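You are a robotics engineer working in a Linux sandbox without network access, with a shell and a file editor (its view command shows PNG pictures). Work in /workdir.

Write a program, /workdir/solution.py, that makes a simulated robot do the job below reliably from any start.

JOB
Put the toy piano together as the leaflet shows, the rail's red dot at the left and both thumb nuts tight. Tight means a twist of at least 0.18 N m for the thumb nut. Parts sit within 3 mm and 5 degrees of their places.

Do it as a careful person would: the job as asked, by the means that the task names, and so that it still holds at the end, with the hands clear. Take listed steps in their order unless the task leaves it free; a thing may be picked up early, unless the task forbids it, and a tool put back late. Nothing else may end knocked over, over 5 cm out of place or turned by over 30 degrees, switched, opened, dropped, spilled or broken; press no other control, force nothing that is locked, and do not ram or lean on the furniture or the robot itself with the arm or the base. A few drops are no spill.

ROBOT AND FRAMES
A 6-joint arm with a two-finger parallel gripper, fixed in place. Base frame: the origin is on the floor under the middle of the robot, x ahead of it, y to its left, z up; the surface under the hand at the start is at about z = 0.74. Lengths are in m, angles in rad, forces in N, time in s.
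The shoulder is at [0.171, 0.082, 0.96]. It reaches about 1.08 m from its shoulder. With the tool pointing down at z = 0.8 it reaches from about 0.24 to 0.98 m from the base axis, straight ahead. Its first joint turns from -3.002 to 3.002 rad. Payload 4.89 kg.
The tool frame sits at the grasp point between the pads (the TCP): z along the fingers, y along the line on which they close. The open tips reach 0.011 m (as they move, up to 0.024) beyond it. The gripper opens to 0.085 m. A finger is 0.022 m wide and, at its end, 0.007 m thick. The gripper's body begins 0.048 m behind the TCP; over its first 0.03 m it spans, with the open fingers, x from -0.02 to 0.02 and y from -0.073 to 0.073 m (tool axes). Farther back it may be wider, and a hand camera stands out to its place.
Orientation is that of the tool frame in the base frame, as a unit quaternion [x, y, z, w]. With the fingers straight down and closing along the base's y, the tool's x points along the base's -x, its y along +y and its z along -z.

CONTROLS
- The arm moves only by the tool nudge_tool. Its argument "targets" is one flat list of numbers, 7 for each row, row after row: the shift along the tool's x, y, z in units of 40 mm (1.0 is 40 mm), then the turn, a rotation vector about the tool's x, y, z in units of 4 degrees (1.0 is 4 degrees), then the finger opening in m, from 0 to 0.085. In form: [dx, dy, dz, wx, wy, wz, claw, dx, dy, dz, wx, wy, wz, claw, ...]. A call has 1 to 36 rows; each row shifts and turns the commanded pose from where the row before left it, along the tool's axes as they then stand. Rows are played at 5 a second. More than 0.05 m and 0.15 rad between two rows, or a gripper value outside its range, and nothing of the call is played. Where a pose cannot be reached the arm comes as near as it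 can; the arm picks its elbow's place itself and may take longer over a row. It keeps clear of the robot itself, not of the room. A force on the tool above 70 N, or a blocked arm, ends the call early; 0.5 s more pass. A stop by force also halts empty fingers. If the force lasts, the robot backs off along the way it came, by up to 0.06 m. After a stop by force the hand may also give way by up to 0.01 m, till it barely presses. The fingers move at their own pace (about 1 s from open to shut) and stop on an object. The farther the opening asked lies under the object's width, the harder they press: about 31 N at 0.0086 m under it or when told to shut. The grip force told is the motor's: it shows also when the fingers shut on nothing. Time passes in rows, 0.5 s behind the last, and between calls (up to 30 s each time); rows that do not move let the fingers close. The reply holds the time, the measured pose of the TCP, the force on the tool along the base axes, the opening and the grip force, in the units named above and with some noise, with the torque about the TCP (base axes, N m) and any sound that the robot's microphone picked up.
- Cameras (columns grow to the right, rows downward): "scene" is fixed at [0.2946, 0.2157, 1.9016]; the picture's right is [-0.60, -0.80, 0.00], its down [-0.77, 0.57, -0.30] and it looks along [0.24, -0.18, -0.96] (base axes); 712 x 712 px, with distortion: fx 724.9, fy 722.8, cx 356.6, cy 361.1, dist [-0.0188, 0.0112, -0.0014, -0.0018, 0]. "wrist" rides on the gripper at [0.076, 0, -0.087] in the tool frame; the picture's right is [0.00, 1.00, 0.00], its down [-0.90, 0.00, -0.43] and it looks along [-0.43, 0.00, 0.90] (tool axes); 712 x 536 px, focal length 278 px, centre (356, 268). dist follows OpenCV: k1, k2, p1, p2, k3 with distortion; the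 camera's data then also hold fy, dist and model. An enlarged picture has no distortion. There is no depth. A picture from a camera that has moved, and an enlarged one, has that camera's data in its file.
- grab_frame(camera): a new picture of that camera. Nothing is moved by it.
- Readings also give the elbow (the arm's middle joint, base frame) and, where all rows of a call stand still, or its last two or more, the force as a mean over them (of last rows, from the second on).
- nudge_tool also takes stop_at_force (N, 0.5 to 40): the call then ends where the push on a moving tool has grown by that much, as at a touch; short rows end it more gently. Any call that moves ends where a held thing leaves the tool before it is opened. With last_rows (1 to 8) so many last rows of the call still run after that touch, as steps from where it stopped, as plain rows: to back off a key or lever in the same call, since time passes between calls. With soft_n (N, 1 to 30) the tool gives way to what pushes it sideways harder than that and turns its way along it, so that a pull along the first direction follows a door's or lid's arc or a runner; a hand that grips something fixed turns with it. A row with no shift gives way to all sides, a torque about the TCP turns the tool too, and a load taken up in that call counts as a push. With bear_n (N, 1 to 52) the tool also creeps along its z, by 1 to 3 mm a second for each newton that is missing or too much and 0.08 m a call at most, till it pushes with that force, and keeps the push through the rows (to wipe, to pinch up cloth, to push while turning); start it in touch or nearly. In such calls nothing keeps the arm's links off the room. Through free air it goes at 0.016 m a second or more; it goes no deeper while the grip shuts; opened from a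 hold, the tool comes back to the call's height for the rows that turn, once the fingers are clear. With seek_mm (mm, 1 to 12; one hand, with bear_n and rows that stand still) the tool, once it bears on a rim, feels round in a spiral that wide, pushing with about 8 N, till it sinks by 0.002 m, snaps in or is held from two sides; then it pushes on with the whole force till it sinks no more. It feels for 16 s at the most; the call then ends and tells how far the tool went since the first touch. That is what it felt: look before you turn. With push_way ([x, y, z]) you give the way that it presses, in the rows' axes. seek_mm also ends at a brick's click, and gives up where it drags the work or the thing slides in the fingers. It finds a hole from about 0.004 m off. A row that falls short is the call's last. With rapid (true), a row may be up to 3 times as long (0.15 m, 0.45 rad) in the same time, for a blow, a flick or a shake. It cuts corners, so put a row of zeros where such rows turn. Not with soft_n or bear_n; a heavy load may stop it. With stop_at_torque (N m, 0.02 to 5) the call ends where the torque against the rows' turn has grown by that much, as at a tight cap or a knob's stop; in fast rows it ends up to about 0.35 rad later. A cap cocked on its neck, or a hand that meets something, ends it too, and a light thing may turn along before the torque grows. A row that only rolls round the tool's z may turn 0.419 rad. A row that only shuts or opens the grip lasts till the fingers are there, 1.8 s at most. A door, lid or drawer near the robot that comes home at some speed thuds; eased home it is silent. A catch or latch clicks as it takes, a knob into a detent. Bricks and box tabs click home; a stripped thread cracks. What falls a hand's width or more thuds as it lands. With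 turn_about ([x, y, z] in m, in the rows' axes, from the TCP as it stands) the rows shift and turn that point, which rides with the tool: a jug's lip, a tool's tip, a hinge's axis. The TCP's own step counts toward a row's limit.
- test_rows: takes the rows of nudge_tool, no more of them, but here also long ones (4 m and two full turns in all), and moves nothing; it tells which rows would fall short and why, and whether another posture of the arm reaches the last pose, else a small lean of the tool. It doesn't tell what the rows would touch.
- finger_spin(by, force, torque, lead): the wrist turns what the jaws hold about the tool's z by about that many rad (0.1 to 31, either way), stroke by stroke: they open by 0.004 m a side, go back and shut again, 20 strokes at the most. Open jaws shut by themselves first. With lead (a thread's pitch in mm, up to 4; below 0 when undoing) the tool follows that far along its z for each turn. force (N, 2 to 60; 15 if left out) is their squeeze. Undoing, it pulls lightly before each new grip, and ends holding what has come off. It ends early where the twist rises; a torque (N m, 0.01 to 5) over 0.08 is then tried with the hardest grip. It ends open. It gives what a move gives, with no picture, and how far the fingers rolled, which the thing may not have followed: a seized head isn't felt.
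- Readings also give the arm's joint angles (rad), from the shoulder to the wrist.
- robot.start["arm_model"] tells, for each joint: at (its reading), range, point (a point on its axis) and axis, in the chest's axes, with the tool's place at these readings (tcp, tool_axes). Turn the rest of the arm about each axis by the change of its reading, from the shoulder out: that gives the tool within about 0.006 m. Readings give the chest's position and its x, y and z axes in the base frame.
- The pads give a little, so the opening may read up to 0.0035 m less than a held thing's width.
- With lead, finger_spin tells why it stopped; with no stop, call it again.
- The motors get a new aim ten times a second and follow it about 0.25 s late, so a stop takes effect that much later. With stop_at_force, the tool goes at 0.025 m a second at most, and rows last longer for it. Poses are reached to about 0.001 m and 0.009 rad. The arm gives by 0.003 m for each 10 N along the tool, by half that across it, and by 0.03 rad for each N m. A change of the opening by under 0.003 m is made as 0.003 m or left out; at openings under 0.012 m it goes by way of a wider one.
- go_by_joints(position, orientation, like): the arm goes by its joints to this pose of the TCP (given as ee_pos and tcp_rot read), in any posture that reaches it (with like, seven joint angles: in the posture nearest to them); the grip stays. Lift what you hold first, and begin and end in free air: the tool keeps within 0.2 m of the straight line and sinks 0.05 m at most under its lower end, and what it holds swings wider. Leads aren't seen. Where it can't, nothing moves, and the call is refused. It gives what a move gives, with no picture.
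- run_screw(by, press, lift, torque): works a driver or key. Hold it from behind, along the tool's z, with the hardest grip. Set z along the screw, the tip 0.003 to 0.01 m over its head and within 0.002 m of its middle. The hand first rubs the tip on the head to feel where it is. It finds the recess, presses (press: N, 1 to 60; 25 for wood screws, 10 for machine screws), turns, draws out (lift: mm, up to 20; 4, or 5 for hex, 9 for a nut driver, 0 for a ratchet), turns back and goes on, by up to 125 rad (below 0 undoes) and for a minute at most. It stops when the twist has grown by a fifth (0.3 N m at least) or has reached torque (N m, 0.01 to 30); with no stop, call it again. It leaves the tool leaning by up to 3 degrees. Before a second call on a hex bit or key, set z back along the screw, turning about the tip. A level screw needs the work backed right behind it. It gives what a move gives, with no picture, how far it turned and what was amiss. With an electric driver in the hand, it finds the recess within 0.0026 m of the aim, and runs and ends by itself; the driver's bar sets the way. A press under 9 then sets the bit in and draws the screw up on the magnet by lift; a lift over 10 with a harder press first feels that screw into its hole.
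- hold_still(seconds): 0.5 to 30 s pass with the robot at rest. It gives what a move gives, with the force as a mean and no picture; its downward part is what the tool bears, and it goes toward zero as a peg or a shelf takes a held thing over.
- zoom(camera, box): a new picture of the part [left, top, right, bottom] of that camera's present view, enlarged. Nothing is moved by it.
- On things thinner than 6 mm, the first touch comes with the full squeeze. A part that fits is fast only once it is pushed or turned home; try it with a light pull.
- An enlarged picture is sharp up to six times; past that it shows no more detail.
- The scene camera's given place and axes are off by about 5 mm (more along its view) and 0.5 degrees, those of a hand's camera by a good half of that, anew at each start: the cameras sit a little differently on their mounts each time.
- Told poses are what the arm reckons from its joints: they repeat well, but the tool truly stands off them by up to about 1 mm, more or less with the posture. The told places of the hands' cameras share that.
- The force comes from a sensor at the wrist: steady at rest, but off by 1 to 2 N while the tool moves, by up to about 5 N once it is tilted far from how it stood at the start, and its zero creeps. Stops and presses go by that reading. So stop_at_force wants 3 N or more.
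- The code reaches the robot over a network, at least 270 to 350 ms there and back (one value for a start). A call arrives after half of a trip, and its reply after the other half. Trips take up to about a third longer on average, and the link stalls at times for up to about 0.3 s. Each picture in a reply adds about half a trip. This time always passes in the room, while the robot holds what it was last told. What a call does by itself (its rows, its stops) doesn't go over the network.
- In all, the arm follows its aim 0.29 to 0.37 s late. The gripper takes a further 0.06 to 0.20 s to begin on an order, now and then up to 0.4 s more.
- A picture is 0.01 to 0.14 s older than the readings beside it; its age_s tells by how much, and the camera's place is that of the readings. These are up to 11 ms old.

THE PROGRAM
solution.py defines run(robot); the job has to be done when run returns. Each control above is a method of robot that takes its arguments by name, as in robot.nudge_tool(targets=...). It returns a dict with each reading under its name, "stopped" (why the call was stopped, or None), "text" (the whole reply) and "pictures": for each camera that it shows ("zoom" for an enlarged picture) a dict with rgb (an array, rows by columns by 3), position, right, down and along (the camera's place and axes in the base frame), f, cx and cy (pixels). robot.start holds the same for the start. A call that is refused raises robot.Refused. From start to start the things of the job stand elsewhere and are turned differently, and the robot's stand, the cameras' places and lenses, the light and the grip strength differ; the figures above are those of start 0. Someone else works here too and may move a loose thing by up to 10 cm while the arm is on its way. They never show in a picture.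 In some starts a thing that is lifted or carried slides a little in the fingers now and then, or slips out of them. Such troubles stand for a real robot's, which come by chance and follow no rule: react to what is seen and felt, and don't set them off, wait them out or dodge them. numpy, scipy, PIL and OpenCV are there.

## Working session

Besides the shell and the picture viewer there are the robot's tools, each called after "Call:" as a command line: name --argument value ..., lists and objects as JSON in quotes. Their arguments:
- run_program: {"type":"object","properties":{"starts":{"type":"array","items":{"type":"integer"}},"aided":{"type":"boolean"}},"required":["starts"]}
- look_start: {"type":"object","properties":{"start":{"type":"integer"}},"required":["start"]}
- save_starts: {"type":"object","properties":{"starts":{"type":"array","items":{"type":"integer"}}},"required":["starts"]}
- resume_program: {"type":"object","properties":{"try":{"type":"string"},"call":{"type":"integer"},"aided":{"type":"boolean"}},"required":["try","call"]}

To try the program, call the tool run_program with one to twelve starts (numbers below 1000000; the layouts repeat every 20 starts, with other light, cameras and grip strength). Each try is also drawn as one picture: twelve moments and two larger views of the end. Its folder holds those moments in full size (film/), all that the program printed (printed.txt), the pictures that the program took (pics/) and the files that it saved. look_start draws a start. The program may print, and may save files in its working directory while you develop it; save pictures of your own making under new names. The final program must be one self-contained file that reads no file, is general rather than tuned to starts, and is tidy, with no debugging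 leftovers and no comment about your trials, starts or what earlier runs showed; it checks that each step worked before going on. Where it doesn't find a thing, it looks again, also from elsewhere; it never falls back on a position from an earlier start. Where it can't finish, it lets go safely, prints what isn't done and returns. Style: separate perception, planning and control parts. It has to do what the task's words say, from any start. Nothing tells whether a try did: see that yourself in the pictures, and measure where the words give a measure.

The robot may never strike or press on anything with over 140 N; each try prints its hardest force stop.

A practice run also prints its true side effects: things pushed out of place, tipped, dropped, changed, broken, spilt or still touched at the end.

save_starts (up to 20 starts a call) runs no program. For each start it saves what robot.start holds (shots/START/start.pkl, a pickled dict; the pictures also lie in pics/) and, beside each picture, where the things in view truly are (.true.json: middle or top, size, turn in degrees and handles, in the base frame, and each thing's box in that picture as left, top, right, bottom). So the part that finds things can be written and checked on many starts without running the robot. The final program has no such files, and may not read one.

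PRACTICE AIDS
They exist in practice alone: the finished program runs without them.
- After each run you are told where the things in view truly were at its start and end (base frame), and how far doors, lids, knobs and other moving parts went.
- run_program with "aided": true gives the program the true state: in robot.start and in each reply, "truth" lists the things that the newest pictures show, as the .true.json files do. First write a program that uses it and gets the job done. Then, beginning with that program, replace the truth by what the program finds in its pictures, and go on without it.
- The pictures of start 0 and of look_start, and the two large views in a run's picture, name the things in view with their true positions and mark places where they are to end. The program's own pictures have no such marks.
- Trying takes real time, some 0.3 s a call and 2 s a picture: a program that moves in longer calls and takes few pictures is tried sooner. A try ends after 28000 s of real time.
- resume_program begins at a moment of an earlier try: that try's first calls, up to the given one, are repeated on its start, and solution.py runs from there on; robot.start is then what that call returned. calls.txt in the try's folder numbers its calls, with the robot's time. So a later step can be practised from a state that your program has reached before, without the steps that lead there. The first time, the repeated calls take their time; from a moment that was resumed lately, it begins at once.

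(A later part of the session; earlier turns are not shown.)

```bash
cd /workdir/dev; cat src/c2_finding.py
```

```text
# =============================================================================
# Perception: finding the case, the mat and the loose parts.
# =============================================================================

class Chart:
    """A level grid of cells in some frame, on which pictures are laid as if seen from straight above."""

    def __init__(self, frame, xs, ys, cell):
        self.frame, self.cell = frame, cell
        x, y = np.meshgrid(np.arange(*xs, cell), np.arange(*ys, cell))
        self.grid = np.dstack([x, y, np.zeros_like(x)]).astype(float)
        self.points = carry(frame, self.grid)

    def covers(self, point):
        return np.linalg.norm((self.points - point)[..., :2], axis=2).min() < self.cell

    def paint(self, views, height, obstacles=()):
        """The colours at that height over the grid, mostly from the steepest views, and where they are known."""
        points = self.points + np.multiply.outer(height, Z)
        sparse = points[::3, ::3]
        total, weights = np.zeros(points.shape), np.zeros(points.shape[:2])
        for view in views:
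            shown = view.shows(sparse.reshape(-1, 3), obstacles).reshape(sparse.shape[:2])
            steep = unit(view.eye - sparse)[..., 2].clip(0) ** 10
            weight = cv2.resize(cv2.erode(steep * shown, np.ones((3, 3))), weights.shape[::-1])
            blur = max(0.5, 0.5 * self.cell / view.pixel_size(sparse[shown].mean(axis=0))) if shown.any() else 1
            total += weight[..., None] * view.colours(points, blur)
            weights += weight
        return (total / (weights[..., None] + 1e-12)).astype(np.float32), weights > 1e-5

    def bars(self, feature, known, length, width, count):
        """The count best places for a bar in which feature stands out on all sides: (contrast, pose)."""
        size = int(np.hypot(*feature.shape))
        long, wide, rim = (2 * round(mm / self.cell / 2) + 1 for mm in (length - 4, width - 3, 3))
        along, aside = (round((mm / 2 + 5) / self.cell) for mm in (length, width))
        filled = np.where(known, feature, np.median(feature[known])).astype(np.float32)
        best, headings = np.zeros(feature.shape, np.float32), np.zeros(feature.shape)
        for angle in np.arange(0, 180, np.clip(450 / length, 2, 6) if length > width else 45):
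            matrix = cv2.getRotationMatrix2D((feature.shape[1] / 2, feature.shape[0] / 2), angle, 1)
            matrix[:, 2] += (size - feature.shape[1]) / 2, (size - feature.shape[0]) / 2
            turned = cv2.warpAffine(filled, matrix, (size, size), borderMode=cv2.BORDER_REPLICATE)
            flank, end = cv2.blur(turned, (long, rim)), cv2.blur(turned, (rim, wide))
            around = np.array([np.roll(flank, aside, 0), np.roll(flank, -aside, 0),
                               np.roll(end, along, 1), np.roll(end, -along, 1)])
            contrast = cv2.blur(turned, (long, wide)) - (around.max(axis=0) + around.mean(axis=0)) / 2
            contrast = cv2.warpAffine(contrast, matrix, feature.shape[::-1], flags=cv2.WARP_INVERSE_MAP) * known
            headings[contrast > best] = angle
            best = np.maximum(best, contrast)
        found = []
        while len(found) < count and best.max() > 0:
            cell = np.unravel_index(best.argmax(), best.shape)
            place = pose(self.grid[cell]) @ turn(Z, headings[cell])
            found.append((best[cell], self.frame @ place))
            best[(np.abs(carry(inverse(place), self.grid))[..., :2] < (0.7 * length, width / 2 + 8)).all(axis=2)] = 0
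        return found


def tones(colours):
    """The logarithms of red, green and blue."""
    return np.moveaxis(np.log(colours + 12), -1, 0)


def find_case(views):
    """The case, found by its green bed between red walls, or None."""
    chart = Chart(shift(z=TABLE_HEIGHT + MAT_THICKNESS), (-200, 1100), (-1000, 900), 3.0)
    colours, known = chart.paint(views, 25)
    red, green, blue = tones(colours)
    bed = np.clip(green - red, -0.6, 0.4)
    guesses = [Body("case", place @ turn(Z, angle) @ shift(y=35))
               for _, place in chart.bars(bed, known, 191, 123, 2) for angle in (0, 180)]
    fitted = [fit(guess, views, (), (12, 12, 3, 0.05, 0.05, 4), 24) for guess in guesses]
    best = max(fitted, key=lambda case: merit(case, views, ()), default=None)
    return best if best and merit(best, views, ()) > 0.5 else None


def relocate(piano, views):
    """The piano after a shove: it is fitted where its cheeks and its lid cover the most red."""
    tops = np.vstack([box((-114, -100, 100, 114), range(-100, 1, 20), [CHEEK_TOP]),
                      box(range(-116, 117, 29), (52, 99), [LID_TOP])])
    shoves = itertools.product(range(-120, 121, 8), range(-120, 121, 8), range(-30, 31, 5))
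    poses = np.array([piano.pose @ shift(x, y) @ turn(Z, angle) for x, y, angle in shoves])
    points = np.array([carry(where, tops) for where in poses])
    redness = sum(np.clip(blend(1, -1, 0)(*tones(view.colours(points))), 0, 0.8) * view.frames(points) for view in views)
    guesses = [Body("case", where, piano.shape) for where in poses[np.argsort(-redness.mean(axis=1))[:6]]]
    return max((fit(guess, views, (), (8, 8, 0.3, 0.02, 0.02, 3), 16) for guess in guesses),
               key=lambda found: merit(found, views, ()))


def find_mat(views, case):
    """The grey-green mat that the case stands on."""
    chart = Chart(case.pose, (-640, 640), (-320, 280), 4.0)
    colours, known = chart.paint(views, 0, [case])
    red, green, blue = tones(colours)
    coolness = np.where(known, np.clip((green + blue) / 2 - red, -0.3, 0), -0.3 * ~stands_over(case, chart.points))
    size = (SHAPES["mat"].high - SHAPES["mat"].low)[:2] / chart.cell
    middle = chart.points.reshape(-1, 3)[cv2.blur(coolness, tuple(size.astype(int))).argmax()]
    return fit(Body("mat", pose(middle, case.pose[:3, :3])), views, [case], (10, 10, 0.3, 0.02, 0.02, 2), 24)


SURE, LIKELY = 0.7, 0.5
WHITE_KEYS = ("right-notched key", "twin-notched key", "left-notched key", "plain key")


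class Family:
    """Parts that look alike from afar.

    How many there are, the worth that leaves no doubt, which tones they may have, the ways they can lie,
    and the bars that they show as: (height, length, width, feature).
    """

    def __init__(self, kinds, count, sure, hue, lies, bars):
        self.kinds, self.count, self.sure, self.hue, self.lies, self.bars = kinds, count, sure, hue, lies, bars


def mottle(red, green, blue):
    return np.minimum(1, 3 * sum(np.hypot(*np.gradient(hue)) for hue in (red - blue, green - blue, red - green)))


def darkness(red, green, blue):
    return np.clip(np.median(green) - green, 0, 1.2)


def warmth(red, green, blue):
    return np.clip(red - green, -0.05, 0.08) + np.clip(red - blue, -0.1, 0.3) / 3


def blend(*shares):
    """The feature that is a weighted sum of the three tones."""
    return lambda *colour: np.tensordot(shares, colour, 1)


def is_ivory(red, green, blue):
    return (green > 4.6) & (abs(red - green - 0.04) < 0.1) & (abs(green - blue - 0.07) < 0.13)


def is_black(red, green, blue):
    return (green < 4.6) & (abs(red - green - 0.08) < 0.22)


def is_brass(red, green, blue):
    return (green - blue > 0.55) & (red - green < 0.7)


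def is_wood(red, green, blue):
    return (green > 4.4) & (abs(red - green - 0.1) < 0.2)


RAIL_LIES = [shift(x=x) @ turn(X, roll) for x in range(-36, 37, 12) for roll in (0, 90)]
KEY_LIES = [turn(Z, 90) @ turn(Y, roll) for roll in (0, 90, -90)]
NUT_LIES = [np.eye(4), turn(Z, 15), turn(X, 180)] + [turn(Z, way) @ turn(X, tilt)
                                                     for tilt in (30, 60, 90) for way in range(0, 180, 30)]
FAMILIES = [
    Family(("rail",), 1, 0.75, is_wood, RAIL_LIES, [(12, 240, 27, mottle), (12, 238, 24, blend(1, 0, 1))]),
    Family(WHITE_KEYS, 8, 0.8, is_ivory, KEY_LIES, [(16, 120, 19, blend(0, 0, 1))]),
    Family(("sharp key",), 5, 0.65, is_black, KEY_LIES,
           [(14, 75, 13, darkness), (12, 76, 21, darkness), (6, 72, 28, darkness)]),
    Family(("thumb nut",), 2, 0.7, is_brass, NUT_LIES, [(12, 23, 23, blend(1, 0, -2))]),
    Family(("music rest",), 1, 0.65, is_wood, [np.eye(4), turn(X, 90)],
           [(12, 122, 21, warmth), (40, 118, 36, warmth), (73, 90, 6, blend(1, 0, 0)), (4, 110, 72, blend(1, 0, 0))]),
]


def family_of(kind):
    return next(family for family in FAMILIES if kind in family.kinds)


def laid_down(body, mat):
    """The body, raised or lowered and tilted till it rests on the mat, on the table or across the mat's edge."""
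    poses = [pose(body.middle) @ step((0, 0, 0, *tilt, 0)) @ pose(-body.middle) @ body.pose
             for angle in np.arange(-12, 12.1, 1.5) for tilt in angle * long_axis(body)[[1, 0]][None] * (1, -1)]
    lifts = []
    for where in poses:
        points = carry(inverse(mat.pose) @ where, body.shape.points)
        over = ((points > mat.shape.low) & (points < mat.shape.high))[:, :2].all(axis=1)
        lifts.append((np.where(over, 0, -MAT_THICKNESS) - points[:, 2]).max())
    best = np.argmin(lifts)
    return Body(body.kind, shift(z=lifts[best]) @ poses[best], body.shape)


def long_axis(body):
    """The level direction in which the body is longest."""
    return np.r_[np.linalg.svd((body.corners - body.middle)[:, :2])[2][0], 0]


def lying_frame(body):
    """Level axes at the body's middle, x along its length."""
    return pose(body.middle) @ turn(Z, heading(long_axis(body)))


def best_views(point, views, others, count):
    """The views that show the point largest."""
    shown = [view for view in views if view.shows(point[None], others)[0]]
    return sorted(shown, key=lambda view: view.pixel_size(point) / unit(view.eye - point)[2] ** 1.5)[:count]


def with_stand(body):
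    """The stand that an upright music rest is in, as a list."""
    upright = body.kind == "music rest" and body.pose[2, 2] > 0.9
    return [Body("stand", body.pose)] if upright else []


def variants(body):
    """Every part of the body's family, each way round, that would fill the same box."""
    flips = [np.eye(4), turn(X, 180), turn(Y, 180), turn(Z, 180)]
    centred = body.pose @ pose(body.shape.middle)
    return [Body(kind, centred @ flip @ pose(-SHAPES[kind].middle))
            for kind in family_of(body.kind).kinds for flip in flips]


def agree(one, other, tolerance):
    """Whether two bodies are the same part in the same pose, within tolerance in mm and degrees."""
    return one.kind == other.kind and np.abs(difference(one.pose, other.pose)).max() < tolerance


class Witness:
    """Tells from some views which loose part lies at a place and how, among other things on or beside the mat."""

    def __init__(self, views, others, mat):
        self.views, self.others, self.mat = views, others, mat

    def worth(self, body):
        """The merit, less where the part lies oddly or sinks into something, or isn't as dark as a sharp key is."""
        depth = -clearance(body, [self.mat, Body("table", self.mat.pose), *self.others], 0)
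        value = merit(body, self.views, self.others + with_stand(body)) + 0.04 * (body.pose[2, 2] > 0.9)
        if body.kind == "sharp key":
            inside = carry(body.pose, [[(0, y, z) for y in range(-55, 10, 5)] for z in (3, 9, 14)])
            shades = [np.median(view.colours(inside)[..., 1], axis=1).min() / np.percentile(view.rgb[..., 1], 75)
                      for view in self.views]
            value -= 0.6 * max(0, min(shades) - 0.25)
        return value - 0.06 * np.clip(depth - 2, 0, 5)

    def best_guess(self, guesses, spread, reach, belief=None):
        """The guess that is borne out best once it is fitted. In doubt, one that agrees with the belief wins."""
        def fitted(guess, scale):
            body = fit(guess, self.views, self.others + with_stand(guess), scale * np.array(spread), scale * reach,
                       lying_frame(guess))
            body.worth = self.worth(body)
            return body

        def score(body):
            return body.worth + 0.04 * (belief is not None and agree(body, belief, 25))

        def best_variant(body):
            return max([body] + [fitted(rival, 0.6) for rival in variants(body) if body.worth > 0.38], key=score)

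        best = best_variant(max((fitted(guess, 1) for guess in guesses), key=score))
        if len(self.views) > 1 and 0.38 < best.worth < family_of(best.kind).sure:
            leaning = self.freely_fitted(best)
            if leaning.worth > max(0.62, best.worth + 0.06):
                return best_variant(leaning)
        return best

    def freely_fitted(self, body):
        """The part, fitted with leave to lean any way."""
        frame = lying_frame(body)
        corners = carry(inverse(frame), body.corners)
        arms = [np.linalg.norm(np.cross(corners, axis), axis=1).max() for axis in (X, Y, Z)]
        found = search(body, self.views, self.others, np.r_[3, 3, 3, np.degrees(5 / np.array(arms))], frame, 14)
        found.worth = self.worth(found)
        return found

    def identify(self, family, place):
        """What lies at a bar's place, and how."""
        guesses = [laid_down(Body(kind, place @ turn(Z, angle) @ lie @ pose(-SHAPES[kind].middle)), self.mat)
                   for kind, lie, angle in itertools.product(family.kinds, family.lies, (0, 180))]
        return self.best_guess(guesses, (5, 4, 0.7, 1.5, 1, 4), 10)

    def recheck(self, body):
        """The part as these views show it, or None if it isn't there."""
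        found = self.best_guess(variants(body), (2, 2, 0.3, 0.5, 0.2, 2), 7, body)
        return found if found.worth > LIKELY else None


def doubtful(body):
    """Whether a loose part calls for a closer look."""
    return body.worth < family_of(body.kind).sure or body.pose[2, 2] < 0.97


def find_at_seat(seat, views, others):
    """The part on its pins or, failing that, anyhow near its seat; None if it isn't seen."""
    frame = pose(seat.middle)
    found = search(seat, views, others, (0.5, 0.5, 4, 3, 1.5, 8 if seat.kind == "thumb nut" else 0.4), frame)
    if found.worth < LIKELY:
        found = search(Body(seat.kind, raised(seat.pose, 10)), views, others, (4, 4, 7, 6, 10, 4), frame, 30)
    return found if found.worth > 0.45 else None


def find_in_hand(held, view, others, pads):
    """The held part as the view shows it. If it isn't plainly where it was gripped, it may have slid down or turned."""
    found = search(held, [view], others, (1.5, 0.4, 1, 1, 2, 0.7), pads, 6)
    if found.worth < 0.55 or np.abs(difference(pads, found.pose @ inverse(held.pose) @ pads)).max() > 1.8:
        for slide in (0, 4, 8, 12, 16):
            lower = Body(held.kind, raised(held.pose, -slide))
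            rival = search(lower, [view], others, (2, 0.4, 2, 1.2, 6, 1), pads, 8)
            found = rival if rival.worth > found.worth + 0.015 else found
    return found


def is_home(body, seat):
    return (np.linalg.norm(body.middle - seat.middle) < 2.6
            and np.abs(difference(seat.pose, body.pose)[3:5]).max() < 4)


def on_stud(part, seat):
    """Whether a part is a thumb nut that sits upright on the stud of its seat."""
    off = np.abs(carry(inverse(seat.pose), part.pose[:3, 3]))
    return part.kind == seat.kind == "thumb nut" and part.pose[2, 2] > 0.97 and (off < (2.5, 2.5, 14)).all()


def find_parts(family, count, chart, views, mat, others, believed=()):
    """Up to count parts of a family within the chart, apart from the other things, the surest first."""
    bars = []
    for height, length, width, feature in family.bars:
        colours, known = chart.paint(views, height, [body for body in others if body.kind == "case"])
        for body in others:
            near = np.linalg.norm(chart.points - body.middle, axis=2) < body.shape.radius + 80
            known[near] &= ~stands_over(body, chart.points[near])
        if known.any():
            bars += enumerate(chart.bars(feature(*tones(colours)), known, length, width, count + 7))
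    found = list(believed)
    for _, (_, place) in sorted(bars, key=operator.itemgetter(0)):
        sure = [body for body in found if body.worth > SURE]
        near = best_views(place[:3, 3] + 10 * Z, views, others, 3)
        if near and len(sure) < count and not any(stands_over(body, place[:3, 3]) for body in sure):
            found.append(Witness(near, others + sure, mat).identify(family, place))
    return credible(found, others)[:count]


def credible(bodies, others):
    """Those of the bodies that can all be there among the others, the surest first."""
    kept = []
    for body in sorted(bodies, key=operator.attrgetter("worth"), reverse=True):
        if body.worth > LIKELY and not any(overlap(body, other) for other in others + kept):
            kept.append(body)
    return kept


def stands_over(body, points):
    """Whether the points lie within the body's box, as seen from above."""
    local = carry(inverse(body.pose), points * (1, 1, 0) + body.middle * Z)
    return ((local > body.shape.low - 1) & (local < body.shape.high + 1)).all(axis=-1)


def overlap(one, other):
    """Whether two bodies can't both be there."""
    cores = carry(one.pose, [solid.corners.mean(axis=0) for solid in one.shape.solids])
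    return other.distance(cores).min() < -1 or clearance(one, [other], 1) < -3
```

```bash
cd /workdir/dev; cat src/a_geometry.py src/b_models.py
```

```text
import collections
import copy
import functools
import itertools
import operator
import time

import cv2
import numpy as np
from scipy import ndimage
from scipy.spatial import ConvexHull
from scipy.spatial.transform import Rotation

# =============================================================================
# Geometry. Lengths are in mm, angles in degrees, poses are 4 x 4 matrices.
# =============================================================================

X, Y, Z = np.eye(3)


def pose(position=(0, 0, 0), axes=None):
    matrix = np.eye(4)
    matrix[:3, 3] = position
    if axes is not None:
        matrix[:3, :3] = axes
    return matrix


def shift(x=0.0, y=0.0, z=0.0):
    return pose((x, y, z))


def turn(axis, degrees):
    return pose(axes=Rotation.from_rotvec(np.radians(degrees) * np.asarray(axis, float)).as_matrix())


def inverse(matrix):
    return pose(-matrix[:3, :3].T @ matrix[:3, 3], matrix[:3, :3].T)


def carry(matrix, points):
    return np.asarray(points, float) @ matrix[:3, :3].T + matrix[:3, 3]


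def step(vector):
    """The pose for a shift (first three numbers) and a rotation vector (last three)."""
    return pose(vector[:3], Rotation.from_rotvec(np.radians(vector[3:])).as_matrix())


def difference(start, end):
    """The step that leads from one pose to another, in the axes of the first."""
    relative = inverse(start) @ end
    return np.r_[relative[:3, 3], np.degrees(Rotation.from_matrix(relative[:3, :3]).as_rotvec())]


def nearest_rotation(matrix):
    left, _, right = np.linalg.svd(matrix)
    return left @ right


def unit(vector):
    return vector / np.linalg.norm(vector, axis=-1, keepdims=True)


def heading(vector):
    return np.degrees(np.arctan2(vector[1], vector[0]))


def wrapped(degrees):
    return (degrees + 180) % 360 - 180


def first(items):
    return next(filter(None, items), None)


def box(xs, ys, zs):
    return np.array(list(itertools.product(xs, ys, zs)), float)


def prism(outline, ends, axis):
    """Corners of a flat outline drawn out along one axis (0, 1 or 2)."""
    return np.array([np.insert(np.array(point, float), axis, end) for end in ends for point in outline])


def ring(x, y, radius, sides=16):
    angles = 2 * np.pi * (np.arange(sides) + 0.5) / sides
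    return np.c_[x + radius * np.cos(angles), y + radius * np.sin(angles)]


class Solid:
    """The convex hull of some corners."""

    def __init__(self, corners):
        hull = ConvexHull(corners)
        self.corners, planes = hull.points[hull.vertices], hull.equations
        self.planes = planes[np.unique(planes.round(4) + 0.0, axis=0, return_index=True)[1]]

    def distance(self, points):
        """Negative inside; outside, at most the true distance."""
        return (points @ self.planes[:, :3].T + self.planes[:, 3]).max(axis=-1)

    def edges(self):
        """Two corner numbers and two face normals for each edge."""
        on_face = np.abs(self.corners @ self.planes[:, :3].T + self.planes[:, 3]) < 1e-4
        for a, b in itertools.combinations(range(len(self.planes)), 2):
            shared = np.flatnonzero(on_face[:, a] & on_face[:, b])
            if len(shared) == 2:
                yield shared[0], shared[1], self.planes[a, :3], self.planes[b, :3]

    def hides(self, eye, points, margin):
        """Whether the sight lines from the eye to the points pass through the solid, grown by margin."""
        at_eye = self.planes[:, :3] @ eye + self.planes[:, 3] - margin
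        slope = (points - eye) @ self.planes[:, :3].T
        slope[np.abs(slope) < 1e-9] = 1e-9
        crossing = -at_eye / slope
        enters = np.where(slope < 0, crossing, 0).max(axis=1)
        leaves = np.where(slope > 0, crossing, 1).min(axis=1)
        return np.maximum(enters, 0) < np.minimum(leaves, 1)


class Shape:
    """Convex solids with points along their visible edges and along outlines drawn on their faces.

    Spots tell one side from another: two points, their face's normal, and 1 if the first is poorer in blue, else -1.
    """

    def __init__(self, solids, marks=(), spots=(), spacing=2.5):
        self.spots = spots
        self.solids = [Solid(corners) for corners in solids]
        self.corners = np.vstack([solid.corners for solid in self.solids])
        self.low, self.high = self.corners.min(axis=0), self.corners.max(axis=0)
        self.middle = (self.low + self.high) / 2
        self.radius = np.linalg.norm(self.high - self.low) / 2
        lines = [(solid.corners[i], solid.corners[j], one, other)
                 for solid in self.solids for i, j, one, other in solid.edges()]
        for outline, normal in marks:
            lines += [(a, b, normal, normal) for a, b in zip(outline, np.roll(outline, 1, axis=0))]
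        rows = []
        for a, b, one, other in lines:
            count = max(1, round(np.linalg.norm(b - a) / spacing))
            rows += [(a + (b - a) * (k + 0.5) / count, unit(b - a), one, other) for k in range(count)]
        points, along, one, other = np.array(rows).transpose(1, 0, 2)
        free = np.ones(len(points), bool)
        for face, neighbour in ((one, other), (other, one)):
            inward = np.cross(face, along)
            inward *= -np.sign((inward * neighbour).sum(axis=1, keepdims=True).round(6))
            free &= self.distance(points + 0.1 * face + 0.2 * inward) > 0
        self.points, self.along, self.normals = points, along, np.stack([one, other], 1)
        self.keep(free)

    def joined(self, other, place):
        """This shape with another one fixed to it at a place."""
        whole, axes = copy.copy(self), place[:3, :3]
        whole.solids = self.solids + [Solid(carry(place, solid.corners)) for solid in other.solids]
        whole.points = np.vstack([self.points, carry(place, other.points)])
        whole.along = np.vstack([self.along, other.along @ axes.T])
        whole.normals = np.vstack([self.normals, other.normals @ axes.T])
        return whole

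    def keep(self, chosen):
        self.points, self.along, self.normals = self.points[chosen], self.along[chosen], self.normals[chosen]

    def distance(self, points):
        return np.min([solid.distance(points) for solid in self.solids], axis=0)

    def hides(self, eye, points, margin):
        hidden = np.zeros(len(points), bool)
        sight = unit(points - eye)
        near = np.linalg.norm(np.cross(sight, self.middle - eye), axis=1) < self.radius + abs(margin)
        if near.any():
            hidden[near] = np.any([solid.hides(eye, points[near], margin) for solid in self.solids], axis=0)
        return hidden


# =============================================================================
# Models of the kit and of the hand.
# Kit axes: x to the player's right, y away from the player, z up.
# =============================================================================

KEY_PITCH = 23.5
WHITE_XS = [(k - 3.5) * KEY_PITCH for k in range(8)]
SHARP_XS = [k * KEY_PITCH for k in (-3, -2, 0, 1, 2)]
PIN_ROW = 13.0        # y of the pins under the keys' tails, and of the studs
FELT_TOP = 16.0
CHEEK_TOP = 34.0
RAIL_TOP = 47.8
STUD_X = 107.0
STUD_TOP = 60.0
LID_TOP = 128.0
SLOT_Y = 73.8
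MAT_THICKNESS = 9.0
TABLE_HEIGHT = 740.0


def hole(x, y, radius, z, normal):
    return prism(ring(x, y, radius), [z], 2), normal


def white_key(left_notch, right_notch):
    """The origin is the lower end of the hole through the tail."""
    height, half, tail, front, back = 16.8, 11.25, 5.65, -108.2, 12.15
    if left_notch or right_notch:
        solids = [box((-half, half), (front, -65.05), (0, height)),
                  box((-tail if left_notch else -half, tail if right_notch else half), (-65.05, back), (0, height))]
    else:
        solids = [box((-half, half), (front, back), (0, height))]
    holes = [(0, height, Z), (0, 0, -Z), (-89, 0, -Z)]
    return Shape(solids, [hole(0, y, 2.25, z, normal) for y, z, normal in holes],
                 [((0, y, z), (0, y - 7, z), normal, 1) for y, z, normal in holes]
                 + [((0, -89, height), (0, -96, height), Z, -1)])


def sharp_key():
    sides = (-5.4, 5.4)
    raised = prism([(-63.4, 0), (-15, 0), (-15, 27.8), (-61.4, 27.8), (-63.4, 24.2)], sides, 0)
    return Shape([raised, box(sides, (-15, 11.9), (0, 16.8))],
                 [hole(0, 0, 2.5, 16.8, Z), hole(0, 0, 2.5, 0, -Z), hole(0, -51, 2.5, 0, -Z)], spacing=1.8)


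def key_rail():
    holes = [hole(x, 0, 3.6, z, normal) for x in (-STUD_X, STUD_X) for z, normal in ((13.8, Z), (0, -Z))]
    dots = [hole(x, 0, 9.2, 13.8, Z) for x in WHITE_XS]
    warm_end = [((-k * KEY_PITCH + 6.5, 0, 13.8), (k * KEY_PITCH + 6.5, 0, 13.8), Z, 1) for k in (1.5, 2.5, 3.5)]
    return Shape([box((-118.9, 118.9), (-12.9, 12.9), (0, 13.8))], holes + dots, warm_end)


def thumb_nut():
    """A twelve-sided knob, its flats square to x and y, on a round boss."""
    return Shape([prism(ring(0, 0, 13.05, 12), (4.5, 15.8), 2), prism(ring(0, 0, 8, 16), (0, 4.5), 2)],
                 [hole(0, 0, 3.25, 15.8, Z), hole(0, 0, 3.25, 0, -Z)], spacing=1.6)


def music_rest():
    half = [(55, 0), (55, 62.2), (40, 71.2), (15, 76.1)]
    sheet = prism([(-48, 18), (48, 18), (48, 60), (-48, 60)], [-3], 1)
    red_notes = [((x, -3, 23.3), (x / 2, -3, 22), -Y, 1) for x in (-36.3, 35.7)]
    return Shape([prism(half + [(-x, z) for x, z in half], (-3, 3), 1)], [(sheet, -Y)], red_notes)


def piano_case():
    inner, outer, cheek = 95.5, 118.5, 33.7
    solids = [box((-inner, inner), (26.4, 52.5), (0, cheek)),
              box((-inner, inner), (-104, -96.8), (0, 20.8)),
              box((-inner, inner), (-96.8, 26.4), (0, FELT_TOP)),
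              box((-outer, outer), (52.5, 100.9), (0, 122.7)),
              box((-122.5, 122.5), (48.2, 103.4), (122.7, 127.5))]
    for side in (-1, 1):
        wall = [(3.3, 127.5), (10.3, 127.5), (10.3, 140.1), (5.2, 140.1), (3.3, 137.2)]
        solids += [box((side * inner, side * outer), (-104, 52.5), (0, cheek)),
                   prism([(SLOT_Y + side * y, z) for y, z in wall], (-61.2, 61.2), 0),
                   box((side * 55.8, side * 61.2), (SLOT_Y - 3.3, SLOT_Y + 3.3), (127.5, 137.2)),
                   prism(ring(side * STUD_X, PIN_ROW, 3, 12), (cheek, STUD_TOP), 2)]
    shape = Shape(solids, spacing=3.0)
    shape.keep(shape.points[:, 2] > 3)
    return shape


def case_pins():
    rows = [(WHITE_XS + SHARP_XS, PIN_ROW, 32.3), (WHITE_XS, -76, 28.2), (SHARP_XS, -38, 32.3)]
    return Shape([box((x - 1.8, x + 1.8), (y - 1.8, y + 1.8), (FELT_TOP, top)) for xs, y, top in rows for x in xs])


SHAPES = {
    "right-notched key": white_key(False, True),
    "twin-notched key": white_key(True, True),
    "left-notched key": white_key(True, False),
    "plain key": white_key(False, False),
    "sharp key": sharp_key(),
    "rail": key_rail(),
    "thumb nut": thumb_nut(),
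    "music rest": music_rest(),
    "stand": Shape([box((-61.3, 61.3), (-10.3, 10.3), (0, 11.5))]),
    "mat": Shape([box((-460, 460), (-120, 120), (-MAT_THICKNESS, 0))], spacing=8.0),
    "table": Shape([box((-900, 900), (-700, 700), (-60, -MAT_THICKNESS))], spacing=200.0),
    "leaflet": Shape([prism([(0, -9), (190, 280), (300, -9)], (-80, 620), 0)], spacing=30.0),
    "case": piano_case(),
    "pins": case_pins(),
}

FULL_OPENING = 85.0
CAMERA_MOUNT = shift(76.4, 0, -86.9) @ turn(Y, -25.537) @ turn(Z, 90)
CAMERA_FOCAL, CAMERA_CENTRE = 278.0, np.array([356.0, 268.0])


def tip_reach(opening):
    """How far the fingertips stand beyond the TCP."""
    return np.sqrt(57.2 ** 2 - (opening / 2 - 5.7) ** 2) - 33.2


@functools.lru_cache(maxsize=None)
def hand_shape(opening, with_camera):
    """Fingers, links, palm and camera in the tool's axes, for an opening in whole mm."""
    tip, face = tip_reach(opening), opening / 2
    pivot = np.array([face + 7.8, tip - 44])
    knuckle = np.array([np.interp(opening, (0, 22, 60, 85), values)
                        for values in ((54.5, 58.2, 61.5, 60.6), (-63, -68.6, -79, -87.1))])

    def link(start, end, radius, half_width):
        return prism(np.vstack([ring(*start, radius, 8), ring(*end, radius, 8)]), (-half_width, half_width), 0)

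    finger = [box((-11, 11), (face, face + 7), (tip - 38, tip)),
              prism([(face + 7, tip - 6.5), (face + 10, tip - 6.5), (face + 13.5, tip - 11), (face + 13.5, tip - 44),
                     (face + 7, tip - 44)], (-8, 8), 0),
              link(pivot, pivot + (16.8, -6.3), 7.8, 13.5),
              link(pivot + (16.8, -6.3), knuckle, 7.8, 13.5),
              link(pivot, (13.5, -77.2), 6.8, 19.5),
              link(knuckle, (31, -84), 9, 7)]
    palm = [(7, 15, -47.5), (19.5, 21, -55.5), (19.5, 42, -80), (19.5, 38, -100)]
    body = [np.vstack([box((-x, x), (-y, y), [z]) for x, y, z in palm]),
            prism(ring(0, 0, 40, 12), (-100, -290), 2),
            box((-55, -30), (-22, 22), (-122, -80))]
    camera = [prism([(88, -80), (97, -106), (73, -117), (63, -91)], (-14, 14), 1),
              prism([(70, -100), (75, -113), (37, -129), (37, -113)], (-8, 8), 1)]
    return Shape(finger + [corners * (1, -1, 1) for corners in finger] + body + camera * with_camera, spacing=4.0)


class Body:
    """A shape at a pose in the robot's base frame."""

    def __init__(self, kind, where, shape=None):
        self.kind, self.shape = kind, shape or SHAPES[kind]
        self.pose = pose(where[:3, 3], nearest_rotation(where[:3, :3]))
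        self.worth = 0.0

    @property
    def middle(self):
        return carry(self.pose, self.shape.middle)

    @property
    def corners(self):
        return carry(self.pose, self.shape.corners)

    def distance(self, points):
        return self.shape.distance(carry(inverse(self.pose), points))

    def hides(self, eye, points, margin):
        back = inverse(self.pose)
        return self.shape.hides(carry(back, eye), carry(back, points), margin)


def hand_at(tool, opening, with_camera=True):
    return Body("hand", tool, hand_shape(round(opening), with_camera))
```

```bash
cd /workdir/dev; cat src/d1_routes.py src/e_control.py
```

```text
# =============================================================================
# Planning: reach, clearance, routes and grips.
# =============================================================================

class Kinematics:
    """The arm's joint model, as the robot tells it."""

    MARGIN = np.array([0.1, 0.1, -0.01, 0.25, 0.1, 0.1, 0.05])
    # For readings of the second joint, the reading of the first at which the elbow meets the robot's body.
    BODY = ((0.1, 0.25, 0.32, 0.47, 0.6, 0.73, 1.2), (-2.05, -1.93, -1.89, -1.89, -1.97, -2.05, -2.4))

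    def __init__(self, start):
        model, chest = start["arm_model"], np.array(start["chest position"])
        self.rest = np.array(model["at"])
        self.points = 1000 * (np.array(model["point"]) + chest)
        self.axes = np.array(model["axis"], float)
        self.tool = pose(1000 * (model["tcp"] + chest), nearest_rotation(np.array(model["tool_axes"]).T))
        self.lowest, self.highest = np.array(model["range"]).T

    def forward(self, joints):
        """The tool's pose and every joint's point and axis."""
        turns = Rotation.from_rotvec(self.axes * (joints - self.rest)[:, None]).as_matrix()
        chain, points, axes = np.eye(4), [], []
        for point, axis, rotation in zip(self.points, self.axes, turns):
            points.append(carry(chain, point))
            axes.append(chain[:3, :3] @ axis)
            chain = chain @ pose(point - rotation @ point, rotation)
        return chain @ self.tool, np.array(points), np.array(axes)

    def bearing(self, position):
        return heading(position - self.points[0])

    def solve(self, tool, near=None):
        """Joint angles for a tool pose, or None. On the way from near, the joints may come closer to their stops."""
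        joints, margin = (self.rest.copy(), self.MARGIN) if near is None else (near.copy(), 0.3 * self.MARGIN - 0.02)
        if near is None:
            swing = wrapped(self.bearing(tool[:3, 3]) - self.bearing(self.tool[:3, 3]))
            roll = heading(tool[:3, 1]) - heading(self.tool[:3, 1])
            joints[[0, 6]] += np.radians([swing, wrapped(swing - roll)])
        for _ in range(25):
            reached, points, axes = self.forward(joints)
            twist = Rotation.from_matrix(tool[:3, :3] @ reached[:3, :3].T).as_rotvec()
            error = np.r_[(tool[:3, 3] - reached[:3, 3]) / 400, twist]
            if np.abs(error).max() < 1e-3:
                if near is None:
                    joints[6] = np.radians(wrapped(np.degrees(joints[6])))
                play = np.minimum(joints - self.lowest, self.highest - joints)
                play[0] = min(play[0], joints[0] - np.interp(joints[1], *self.BODY) + 0.4 * margin[0])
                return joints if (play >= margin).all() else None
            jacobian = np.hstack([np.cross(axes, reached[:3, 3] - points) / 400, axes]).T
            change = jacobian.T @ np.linalg.solve(jacobian @ jacobian.T + 1e-3 * np.eye(6), error)
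            joints += change / max(1, np.abs(change).max() / 0.5)
        return None

    def wrist(self, joints):
        """Points along the wrist's links."""
        points = self.forward(joints)[1]
        over_tool = points[6] + 100 * unit(points[6] - self.forward(joints)[0][:3, 3])
        chain = [points[4] + 150 * unit(points[3] - points[4]), points[4], points[5], over_tool]
        return np.vstack([np.linspace(a, b, 4) for a, b in zip(chain, chain[1:])])


def gap(a, b, enough):
    """The distance between two bodies, negative where they overlap; at most enough."""
    least = enough
    for one, other in ((a, b), (b, a)):
        points = carry(inverse(other.pose) @ one.pose, one.shape.points)
        points = points[((points > other.shape.low - least) & (points < other.shape.high + least)).all(axis=1)]
        if len(points):
            least = min(least, other.shape.distance(points).min())
    return least


def clearance(body, obstacles, enough):
    least = enough
    for obstacle in obstacles:
        if np.linalg.norm(body.middle - obstacle.middle) < body.shape.radius + obstacle.shape.radius + enough:
            least = min(least, gap(body, obstacle, enough))
    return least


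def between(start, end, count):
    """Poses on the straight way from start, which is left out, to end."""
    twist = difference(start, end)[3:]
    return [pose(start[:3, 3] + t * (end[:3, 3] - start[:3, 3]), (start @ step(np.r_[0, 0, 0, t * twist]))[:3, :3])
            for t in np.arange(1, count + 1) / count]


def raised(tool, height):
    return shift(z=height) @ tool


def hanging(position, facing, lean=0.0):
    """The tool pointing down, its camera looking toward the heading facing; lean swings the fingers that way."""
    return pose(position) @ turn(Z, facing) @ turn(Y, 180 - lean)


class Router:
    """Finds the lowest way up, across and down that the joints allow and that keeps clear of things."""

    ROOM, SAG = 10.0, 8.0
    WRIST_RADIUS = 62.0
    WAYS = sorted(itertools.product((0, 15, 30, 45, 65, 90, 120, 160, 210, 270), (0, 60, -60, 130, -130)),
                  key=lambda way: way[0] + 0.8 * abs(way[1]))

    def __init__(self, kinematics):
        self.kinematics = kinematics

    def room(self, tool, opening, obstacles, load=None, enough=ROOM):
        """Clearance of the hand and of its load, a body posed in the tool's axes that may have slid down a little."""
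        least = clearance(hand_at(tool, opening), obstacles, enough)
        if load is not None:
            least = min(least, clearance(Body(load.kind, raised(tool @ load.pose, -self.SAG)), obstacles, enough))
        return least

    def wrist_clear(self, joints, obstacles):
        points = self.kinematics.wrist(joints)
        return all(obstacle.distance(points).min() > self.WRIST_RADIUS for obstacle in obstacles)

    def reaches(self, tool, obstacles):
        joints = self.kinematics.solve(tool)
        return joints is not None and self.wrist_clear(joints, obstacles)

    def across(self, start, end, roll, bulge):
        """Poses from start to end in an arc that bulges to one side, the wrist rolling evenly by about roll."""
        bearing = self.kinematics.bearing
        swing = wrapped(bearing(end[:3, 3]) - bearing(start[:3, 3]))
        unturned = pose(end[:3, 3], (turn(Z, roll - swing) @ end)[:3, :3])
        size, aside = difference(start, unturned), turn(Z, heading(end[:3, 3] - start[:3, 3]))[:3, 1]
        length = np.hypot(np.linalg.norm(size[:3]), np.pi * bulge)
        count = int(max(length / 15, np.linalg.norm(size[3:]) / 5, abs(swing - roll) / 5)) + 1
        poses = []
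        for k, tool in enumerate(between(start, unturned, count), 1):
            position = tool[:3, 3] + bulge * np.sin(np.pi * k / count) * aside
            yaw = wrapped(bearing(position) - bearing(start[:3, 3])) - roll * k / count
            poses.append(pose(position, (turn(Z, yaw) @ tool)[:3, :3]))
        return poses

    def route(self, start, joints, end, rooms, obstacles):
        """Legs (lists of poses) from start to end, or None. rooms tell the clearance as the hand sets out and arrives."""
        goal = self.kinematics.solve(end)
        if goal is None:
            return None
        roll = np.degrees(goal[6] - joints[6])

        @functools.cache
        def lifts(rise):
            level = min(start[2, 3], end[2, 3]) + rise
            return self.lift(start, joints, level, rooms[0]), self.lift(end, goal, level, rooms[-1])

        for rise, bulge in self.WAYS:
            up, down = lifts(rise)
            if up and down:
                legs = [up, self.across(up[-1], down[-1], roll, bulge), between(down[-1], end, 8)]
                if (all(room(tool) >= self.ROOM for tool in legs[1][:-1] for room in rooms)
                        and self.followable(legs, joints, obstacles)):
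                    return legs
        return None

    def lift(self, tool, joints, level, room):
        """A leg up to the level, or None. At the edge of the reach or under an overhang it slants to the shoulder."""
        inward = unit((self.kinematics.points[0] - tool[:3, 3]) * (1, 1, 0))
        least = min(4, room(tool)) - 0.5
        for slope in (0, 0.25, 0.5, 0.9):
            height = max(0, level - tool[2, 3])
            leg = between(tool, pose(height * (Z + slope * inward)) @ tool, int(height / 12) + 1)
            if self.kinematics.solve(leg[-1], joints) is not None and all(room(place) >= least for place in leg):
                return leg
        return None

    def followable(self, legs, joints, obstacles):
        for tool in itertools.chain(legs[0][-1:], legs[1][1::2], legs[2][-1:]):
            joints = self.kinematics.solve(tool, joints)
            if joints is None or not self.wrist_clear(joints, obstacles):
                return False
        return True


AIM_ROW = 165
CLEAR_VIEW = (136, 0, 576, 331)


def aimed(point, distance, facing, lean):
    """The tool pose from which the point shows in the middle of the picture's part that the fingers leave clear."""
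    tool = hanging((0, 0, 0), facing, lean)
    sight = (tool @ CAMERA_MOUNT)[:3, :3] @ unit(np.array([0, AIM_ROW - CAMERA_CENTRE[1], CAMERA_FOCAL]))
    return pose(point - distance * sight - carry(tool, CAMERA_MOUNT[:3, 3])) @ tool


def framing(tool, points):
    """The region to enlarge so that the points fill the picture."""
    local = carry(inverse(tool @ CAMERA_MOUNT), points)
    pixels = local[:, :2] / np.maximum(local[:, 2:], 1) * CAMERA_FOCAL + CAMERA_CENTRE
    whole = 2 * CAMERA_CENTRE
    low, high = np.clip([pixels.min(axis=0) - 18, pixels.max(axis=0) + 18], 0, whole)
    size = whole * max(*((high - low) / whole), 1 / 6)
    corner = np.clip((low + high - size) / 2, 0, whole - size)
    return np.r_[corner, corner + size]


# =============================================================================
# Control: the arm, the fingers and the hand's camera.
# =============================================================================

class Setback(Exception):
    """A step didn't go as planned."""


class Arm:
    """Plays poses as rows of nudge_tool and keeps the latest readings."""

    ROW_SHIFT, ROW_TURN, ROW_ROLL, CALL_ROWS = 46.0, 8.0, 22.0, 36

    def __init__(self, robot):
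        self.robot = robot
        self.claw, self.hold, self.lens, self.offset = FULL_OPENING, None, Lens(), np.eye(4)
        self.read(robot.start)

    def call(self, control, **arguments):
        try:
            return getattr(self.robot, control)(**arguments)
        except self.robot.Refused as refusal:
            raise Setback(f"{control} was refused: {refusal}") from refusal

    def read(self, reply):
        self.reading = pose(1000 * np.array(reply["ee_pos"]), Rotation.from_quat(reply["tcp_rot"]).as_matrix())
        self.tool, self.lead = self.reading @ self.offset, np.eye(4)
        self.joints = np.array(reply["joint angles"])
        self.opening = 1000 * reply["grip_width"]
        self.force, self.torque = np.array(reply["force"]), np.array(reply["torque"])
        self.stopped = reply["stopped"]
        if self.hold is not None and self.opening < self.hold:
            self.hold = None
            raise Setback("the part slipped out of the fingers")

    @property
    def aim(self):
        """The pose that the next row starts from. The arm lands with some scatter, so a miss is only half made up for."""
        return self.tool @ self.lead

    def play(self, poses, claws=None, **options):
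        """One row for each pose. Tells whether the tool got to the last one, neither stopped nor falling short."""
        claws = [self.claw] * len(poses) if claws is None else claws
        rows = [np.r_[difference(a, b) / (40, 40, 40, 4, 4, 4), claw / 1000]
                for a, b, claw in zip([self.aim] + poses, poses, claws)]
        self.claw = claws[-1]
        for start in range(0, len(rows), self.CALL_ROWS):
            targets = np.ravel(rows[start:start + self.CALL_ROWS]).tolist()
            self.read(self.call("nudge_tool", targets=targets, **options))
            miss = difference(self.tool, poses[start:start + self.CALL_ROWS][-1])
            if self.stopped or np.abs(miss).max() > 6:
                return False
        self.lead = step(miss / 2 * (np.abs(miss).max() < 1.5))
        return True

    def paced(self, start, leg, pace):
        """Rows along a leg that speed up and slow down, at up to pace times the longest row."""
        poses = [start] + leg
        steps = np.array([difference(a, b) for a, b in zip(poses, leg)])
        effort = np.maximum(np.linalg.norm(steps[:, :3], axis=1) / self.ROW_SHIFT,
                            np.linalg.norm(steps[:, 3:], axis=1) / self.ROW_TURN) / pace
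        done = np.r_[0, np.cumsum(effort + 1e-9)]
        if done[-1] < 1e-3:
            return []
        for count in itertools.count(1):
            speeds = np.minimum(1, 0.35 * np.minimum(np.arange(count) + 1, count - np.arange(count)))
            if speeds.sum() >= done[-1]:
                break
        places = np.interp(np.cumsum(speeds) / speeds.sum() * done[-1], done, np.arange(len(done)))
        indices = np.minimum(places.astype(int), len(leg) - 1)
        return [poses[k] @ step((place - k) * steps[k]) for k, place in zip(indices, places)]

    def travel(self, legs, pace=1.0, claw=None):
        """Follows the legs; the fingers go to claw once the first leg is behind."""
        rows, claws, start = [], [], self.tool
        for leg in legs:
            rows += self.paced(start, leg, pace)
            claws += [self.claw if claw is None or leg is legs[0] else claw] * (len(rows) - len(claws))
            start = leg[-1]
        if claw is not None and abs(claw - self.claw) > 1:
            waits = max(0, 5 - claws.count(claw))
            rows, claws = rows + [start] * waits, claws + [claw] * waits
        return self.play(rows, claws) if rows else True

    def move(self, target, pace=1.0):
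        return self.travel([between(self.tool, target, 8)], pace)

    def settle(self, target, tolerance, points=((0, 0, 0),), tries=3):
        """Corrects the pose until the points, given in the tool's axes, are within tolerance of their level places."""
        for _ in range(tries):
            errors = (carry(self.tool, points) - carry(target, points)) * (1, 1, 0.5)
            if np.linalg.norm(errors, axis=1).max() < tolerance or not self.play([target]):
                return

    def feel(self, target, force, stride):
        """Goes straight to the target in short rows. Tells whether it got there without meeting that force."""
        size = difference(self.tool, target)
        count = int(max(np.linalg.norm(size[:3]) / stride, np.linalg.norm(size[3:]) / 2)) + 1
        return self.play(between(self.tool, target, count), stop_at_force=force)

    def grip(self, opening):
        self.hold = None
        self.play([self.aim], [np.clip(opening, 0, FULL_OPENING)])

    def grasp(self, width, rough=False):
        """Squeezes a thing of that width, or of any up to it. Tells whether the fingers stopped on it.

        Keeps in hold the opening under which the thing is gone.
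        """
        self.grip(0 if rough else width - 9)
        if (3 if rough else width - 4.5) < self.opening < width + 2 + 2 * rough:
            self.hold = 2.5 if rough else self.opening - 2
        return self.hold is not None

    def strokes(self, count, sweep, shut, wide, torque):
        """Rolls forward with the fingers shut and back with them wide, count times, or till the twist reaches torque."""
        angles = np.linspace(0, sweep, int(sweep / self.ROW_ROLL) + 2)
        stroke = [(angle, shut) for angle in angles] + [(angle, wide) for angle in angles[::-1]]
        angles, claws = zip(*(stroke * count)[:-len(angles)])
        return self.play([self.aim @ turn(Z, angle) for angle in angles], claws, stop_at_torque=torque)

    def twist(self, sweep, torque):
        """Rolls on in small steps, by sweep at most. Tells whether the twist, read at rest, stayed up near torque."""
        start, readings = self.aim, [0.0, 0.0]
        for angle in np.arange(1.5, sweep, 1.5):
            self.play([start @ turn(Z, angle)])
            readings.append(-self.torque @ self.tool[:3, 2])
            if readings[-1] >= torque and readings[-2] >= 0.7 * torque or np.mean(readings[-3:]) >= 0.92 * torque:
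                note("  twist", np.array(readings) * 100)
                return True
        note("  twist failed", np.array(readings) * 100)
        return False

    def photograph(self, region=None, opening=None):
        """A view from the hand's camera. From here on the tool's pose is reckoned from that view's."""
        if region is None:
            picture = self.call("grab_frame", camera="wrist")["pictures"]["wrist"]
        else:
            picture = self.call("zoom", camera="wrist", box=[round(edge) for edge in region])["pictures"]["zoom"]
        view = View(picture, self.opening if opening is None else opening, self.lens)
        self.offset, self.tool = inverse(self.reading) @ view.tool, view.tool
        return view
```

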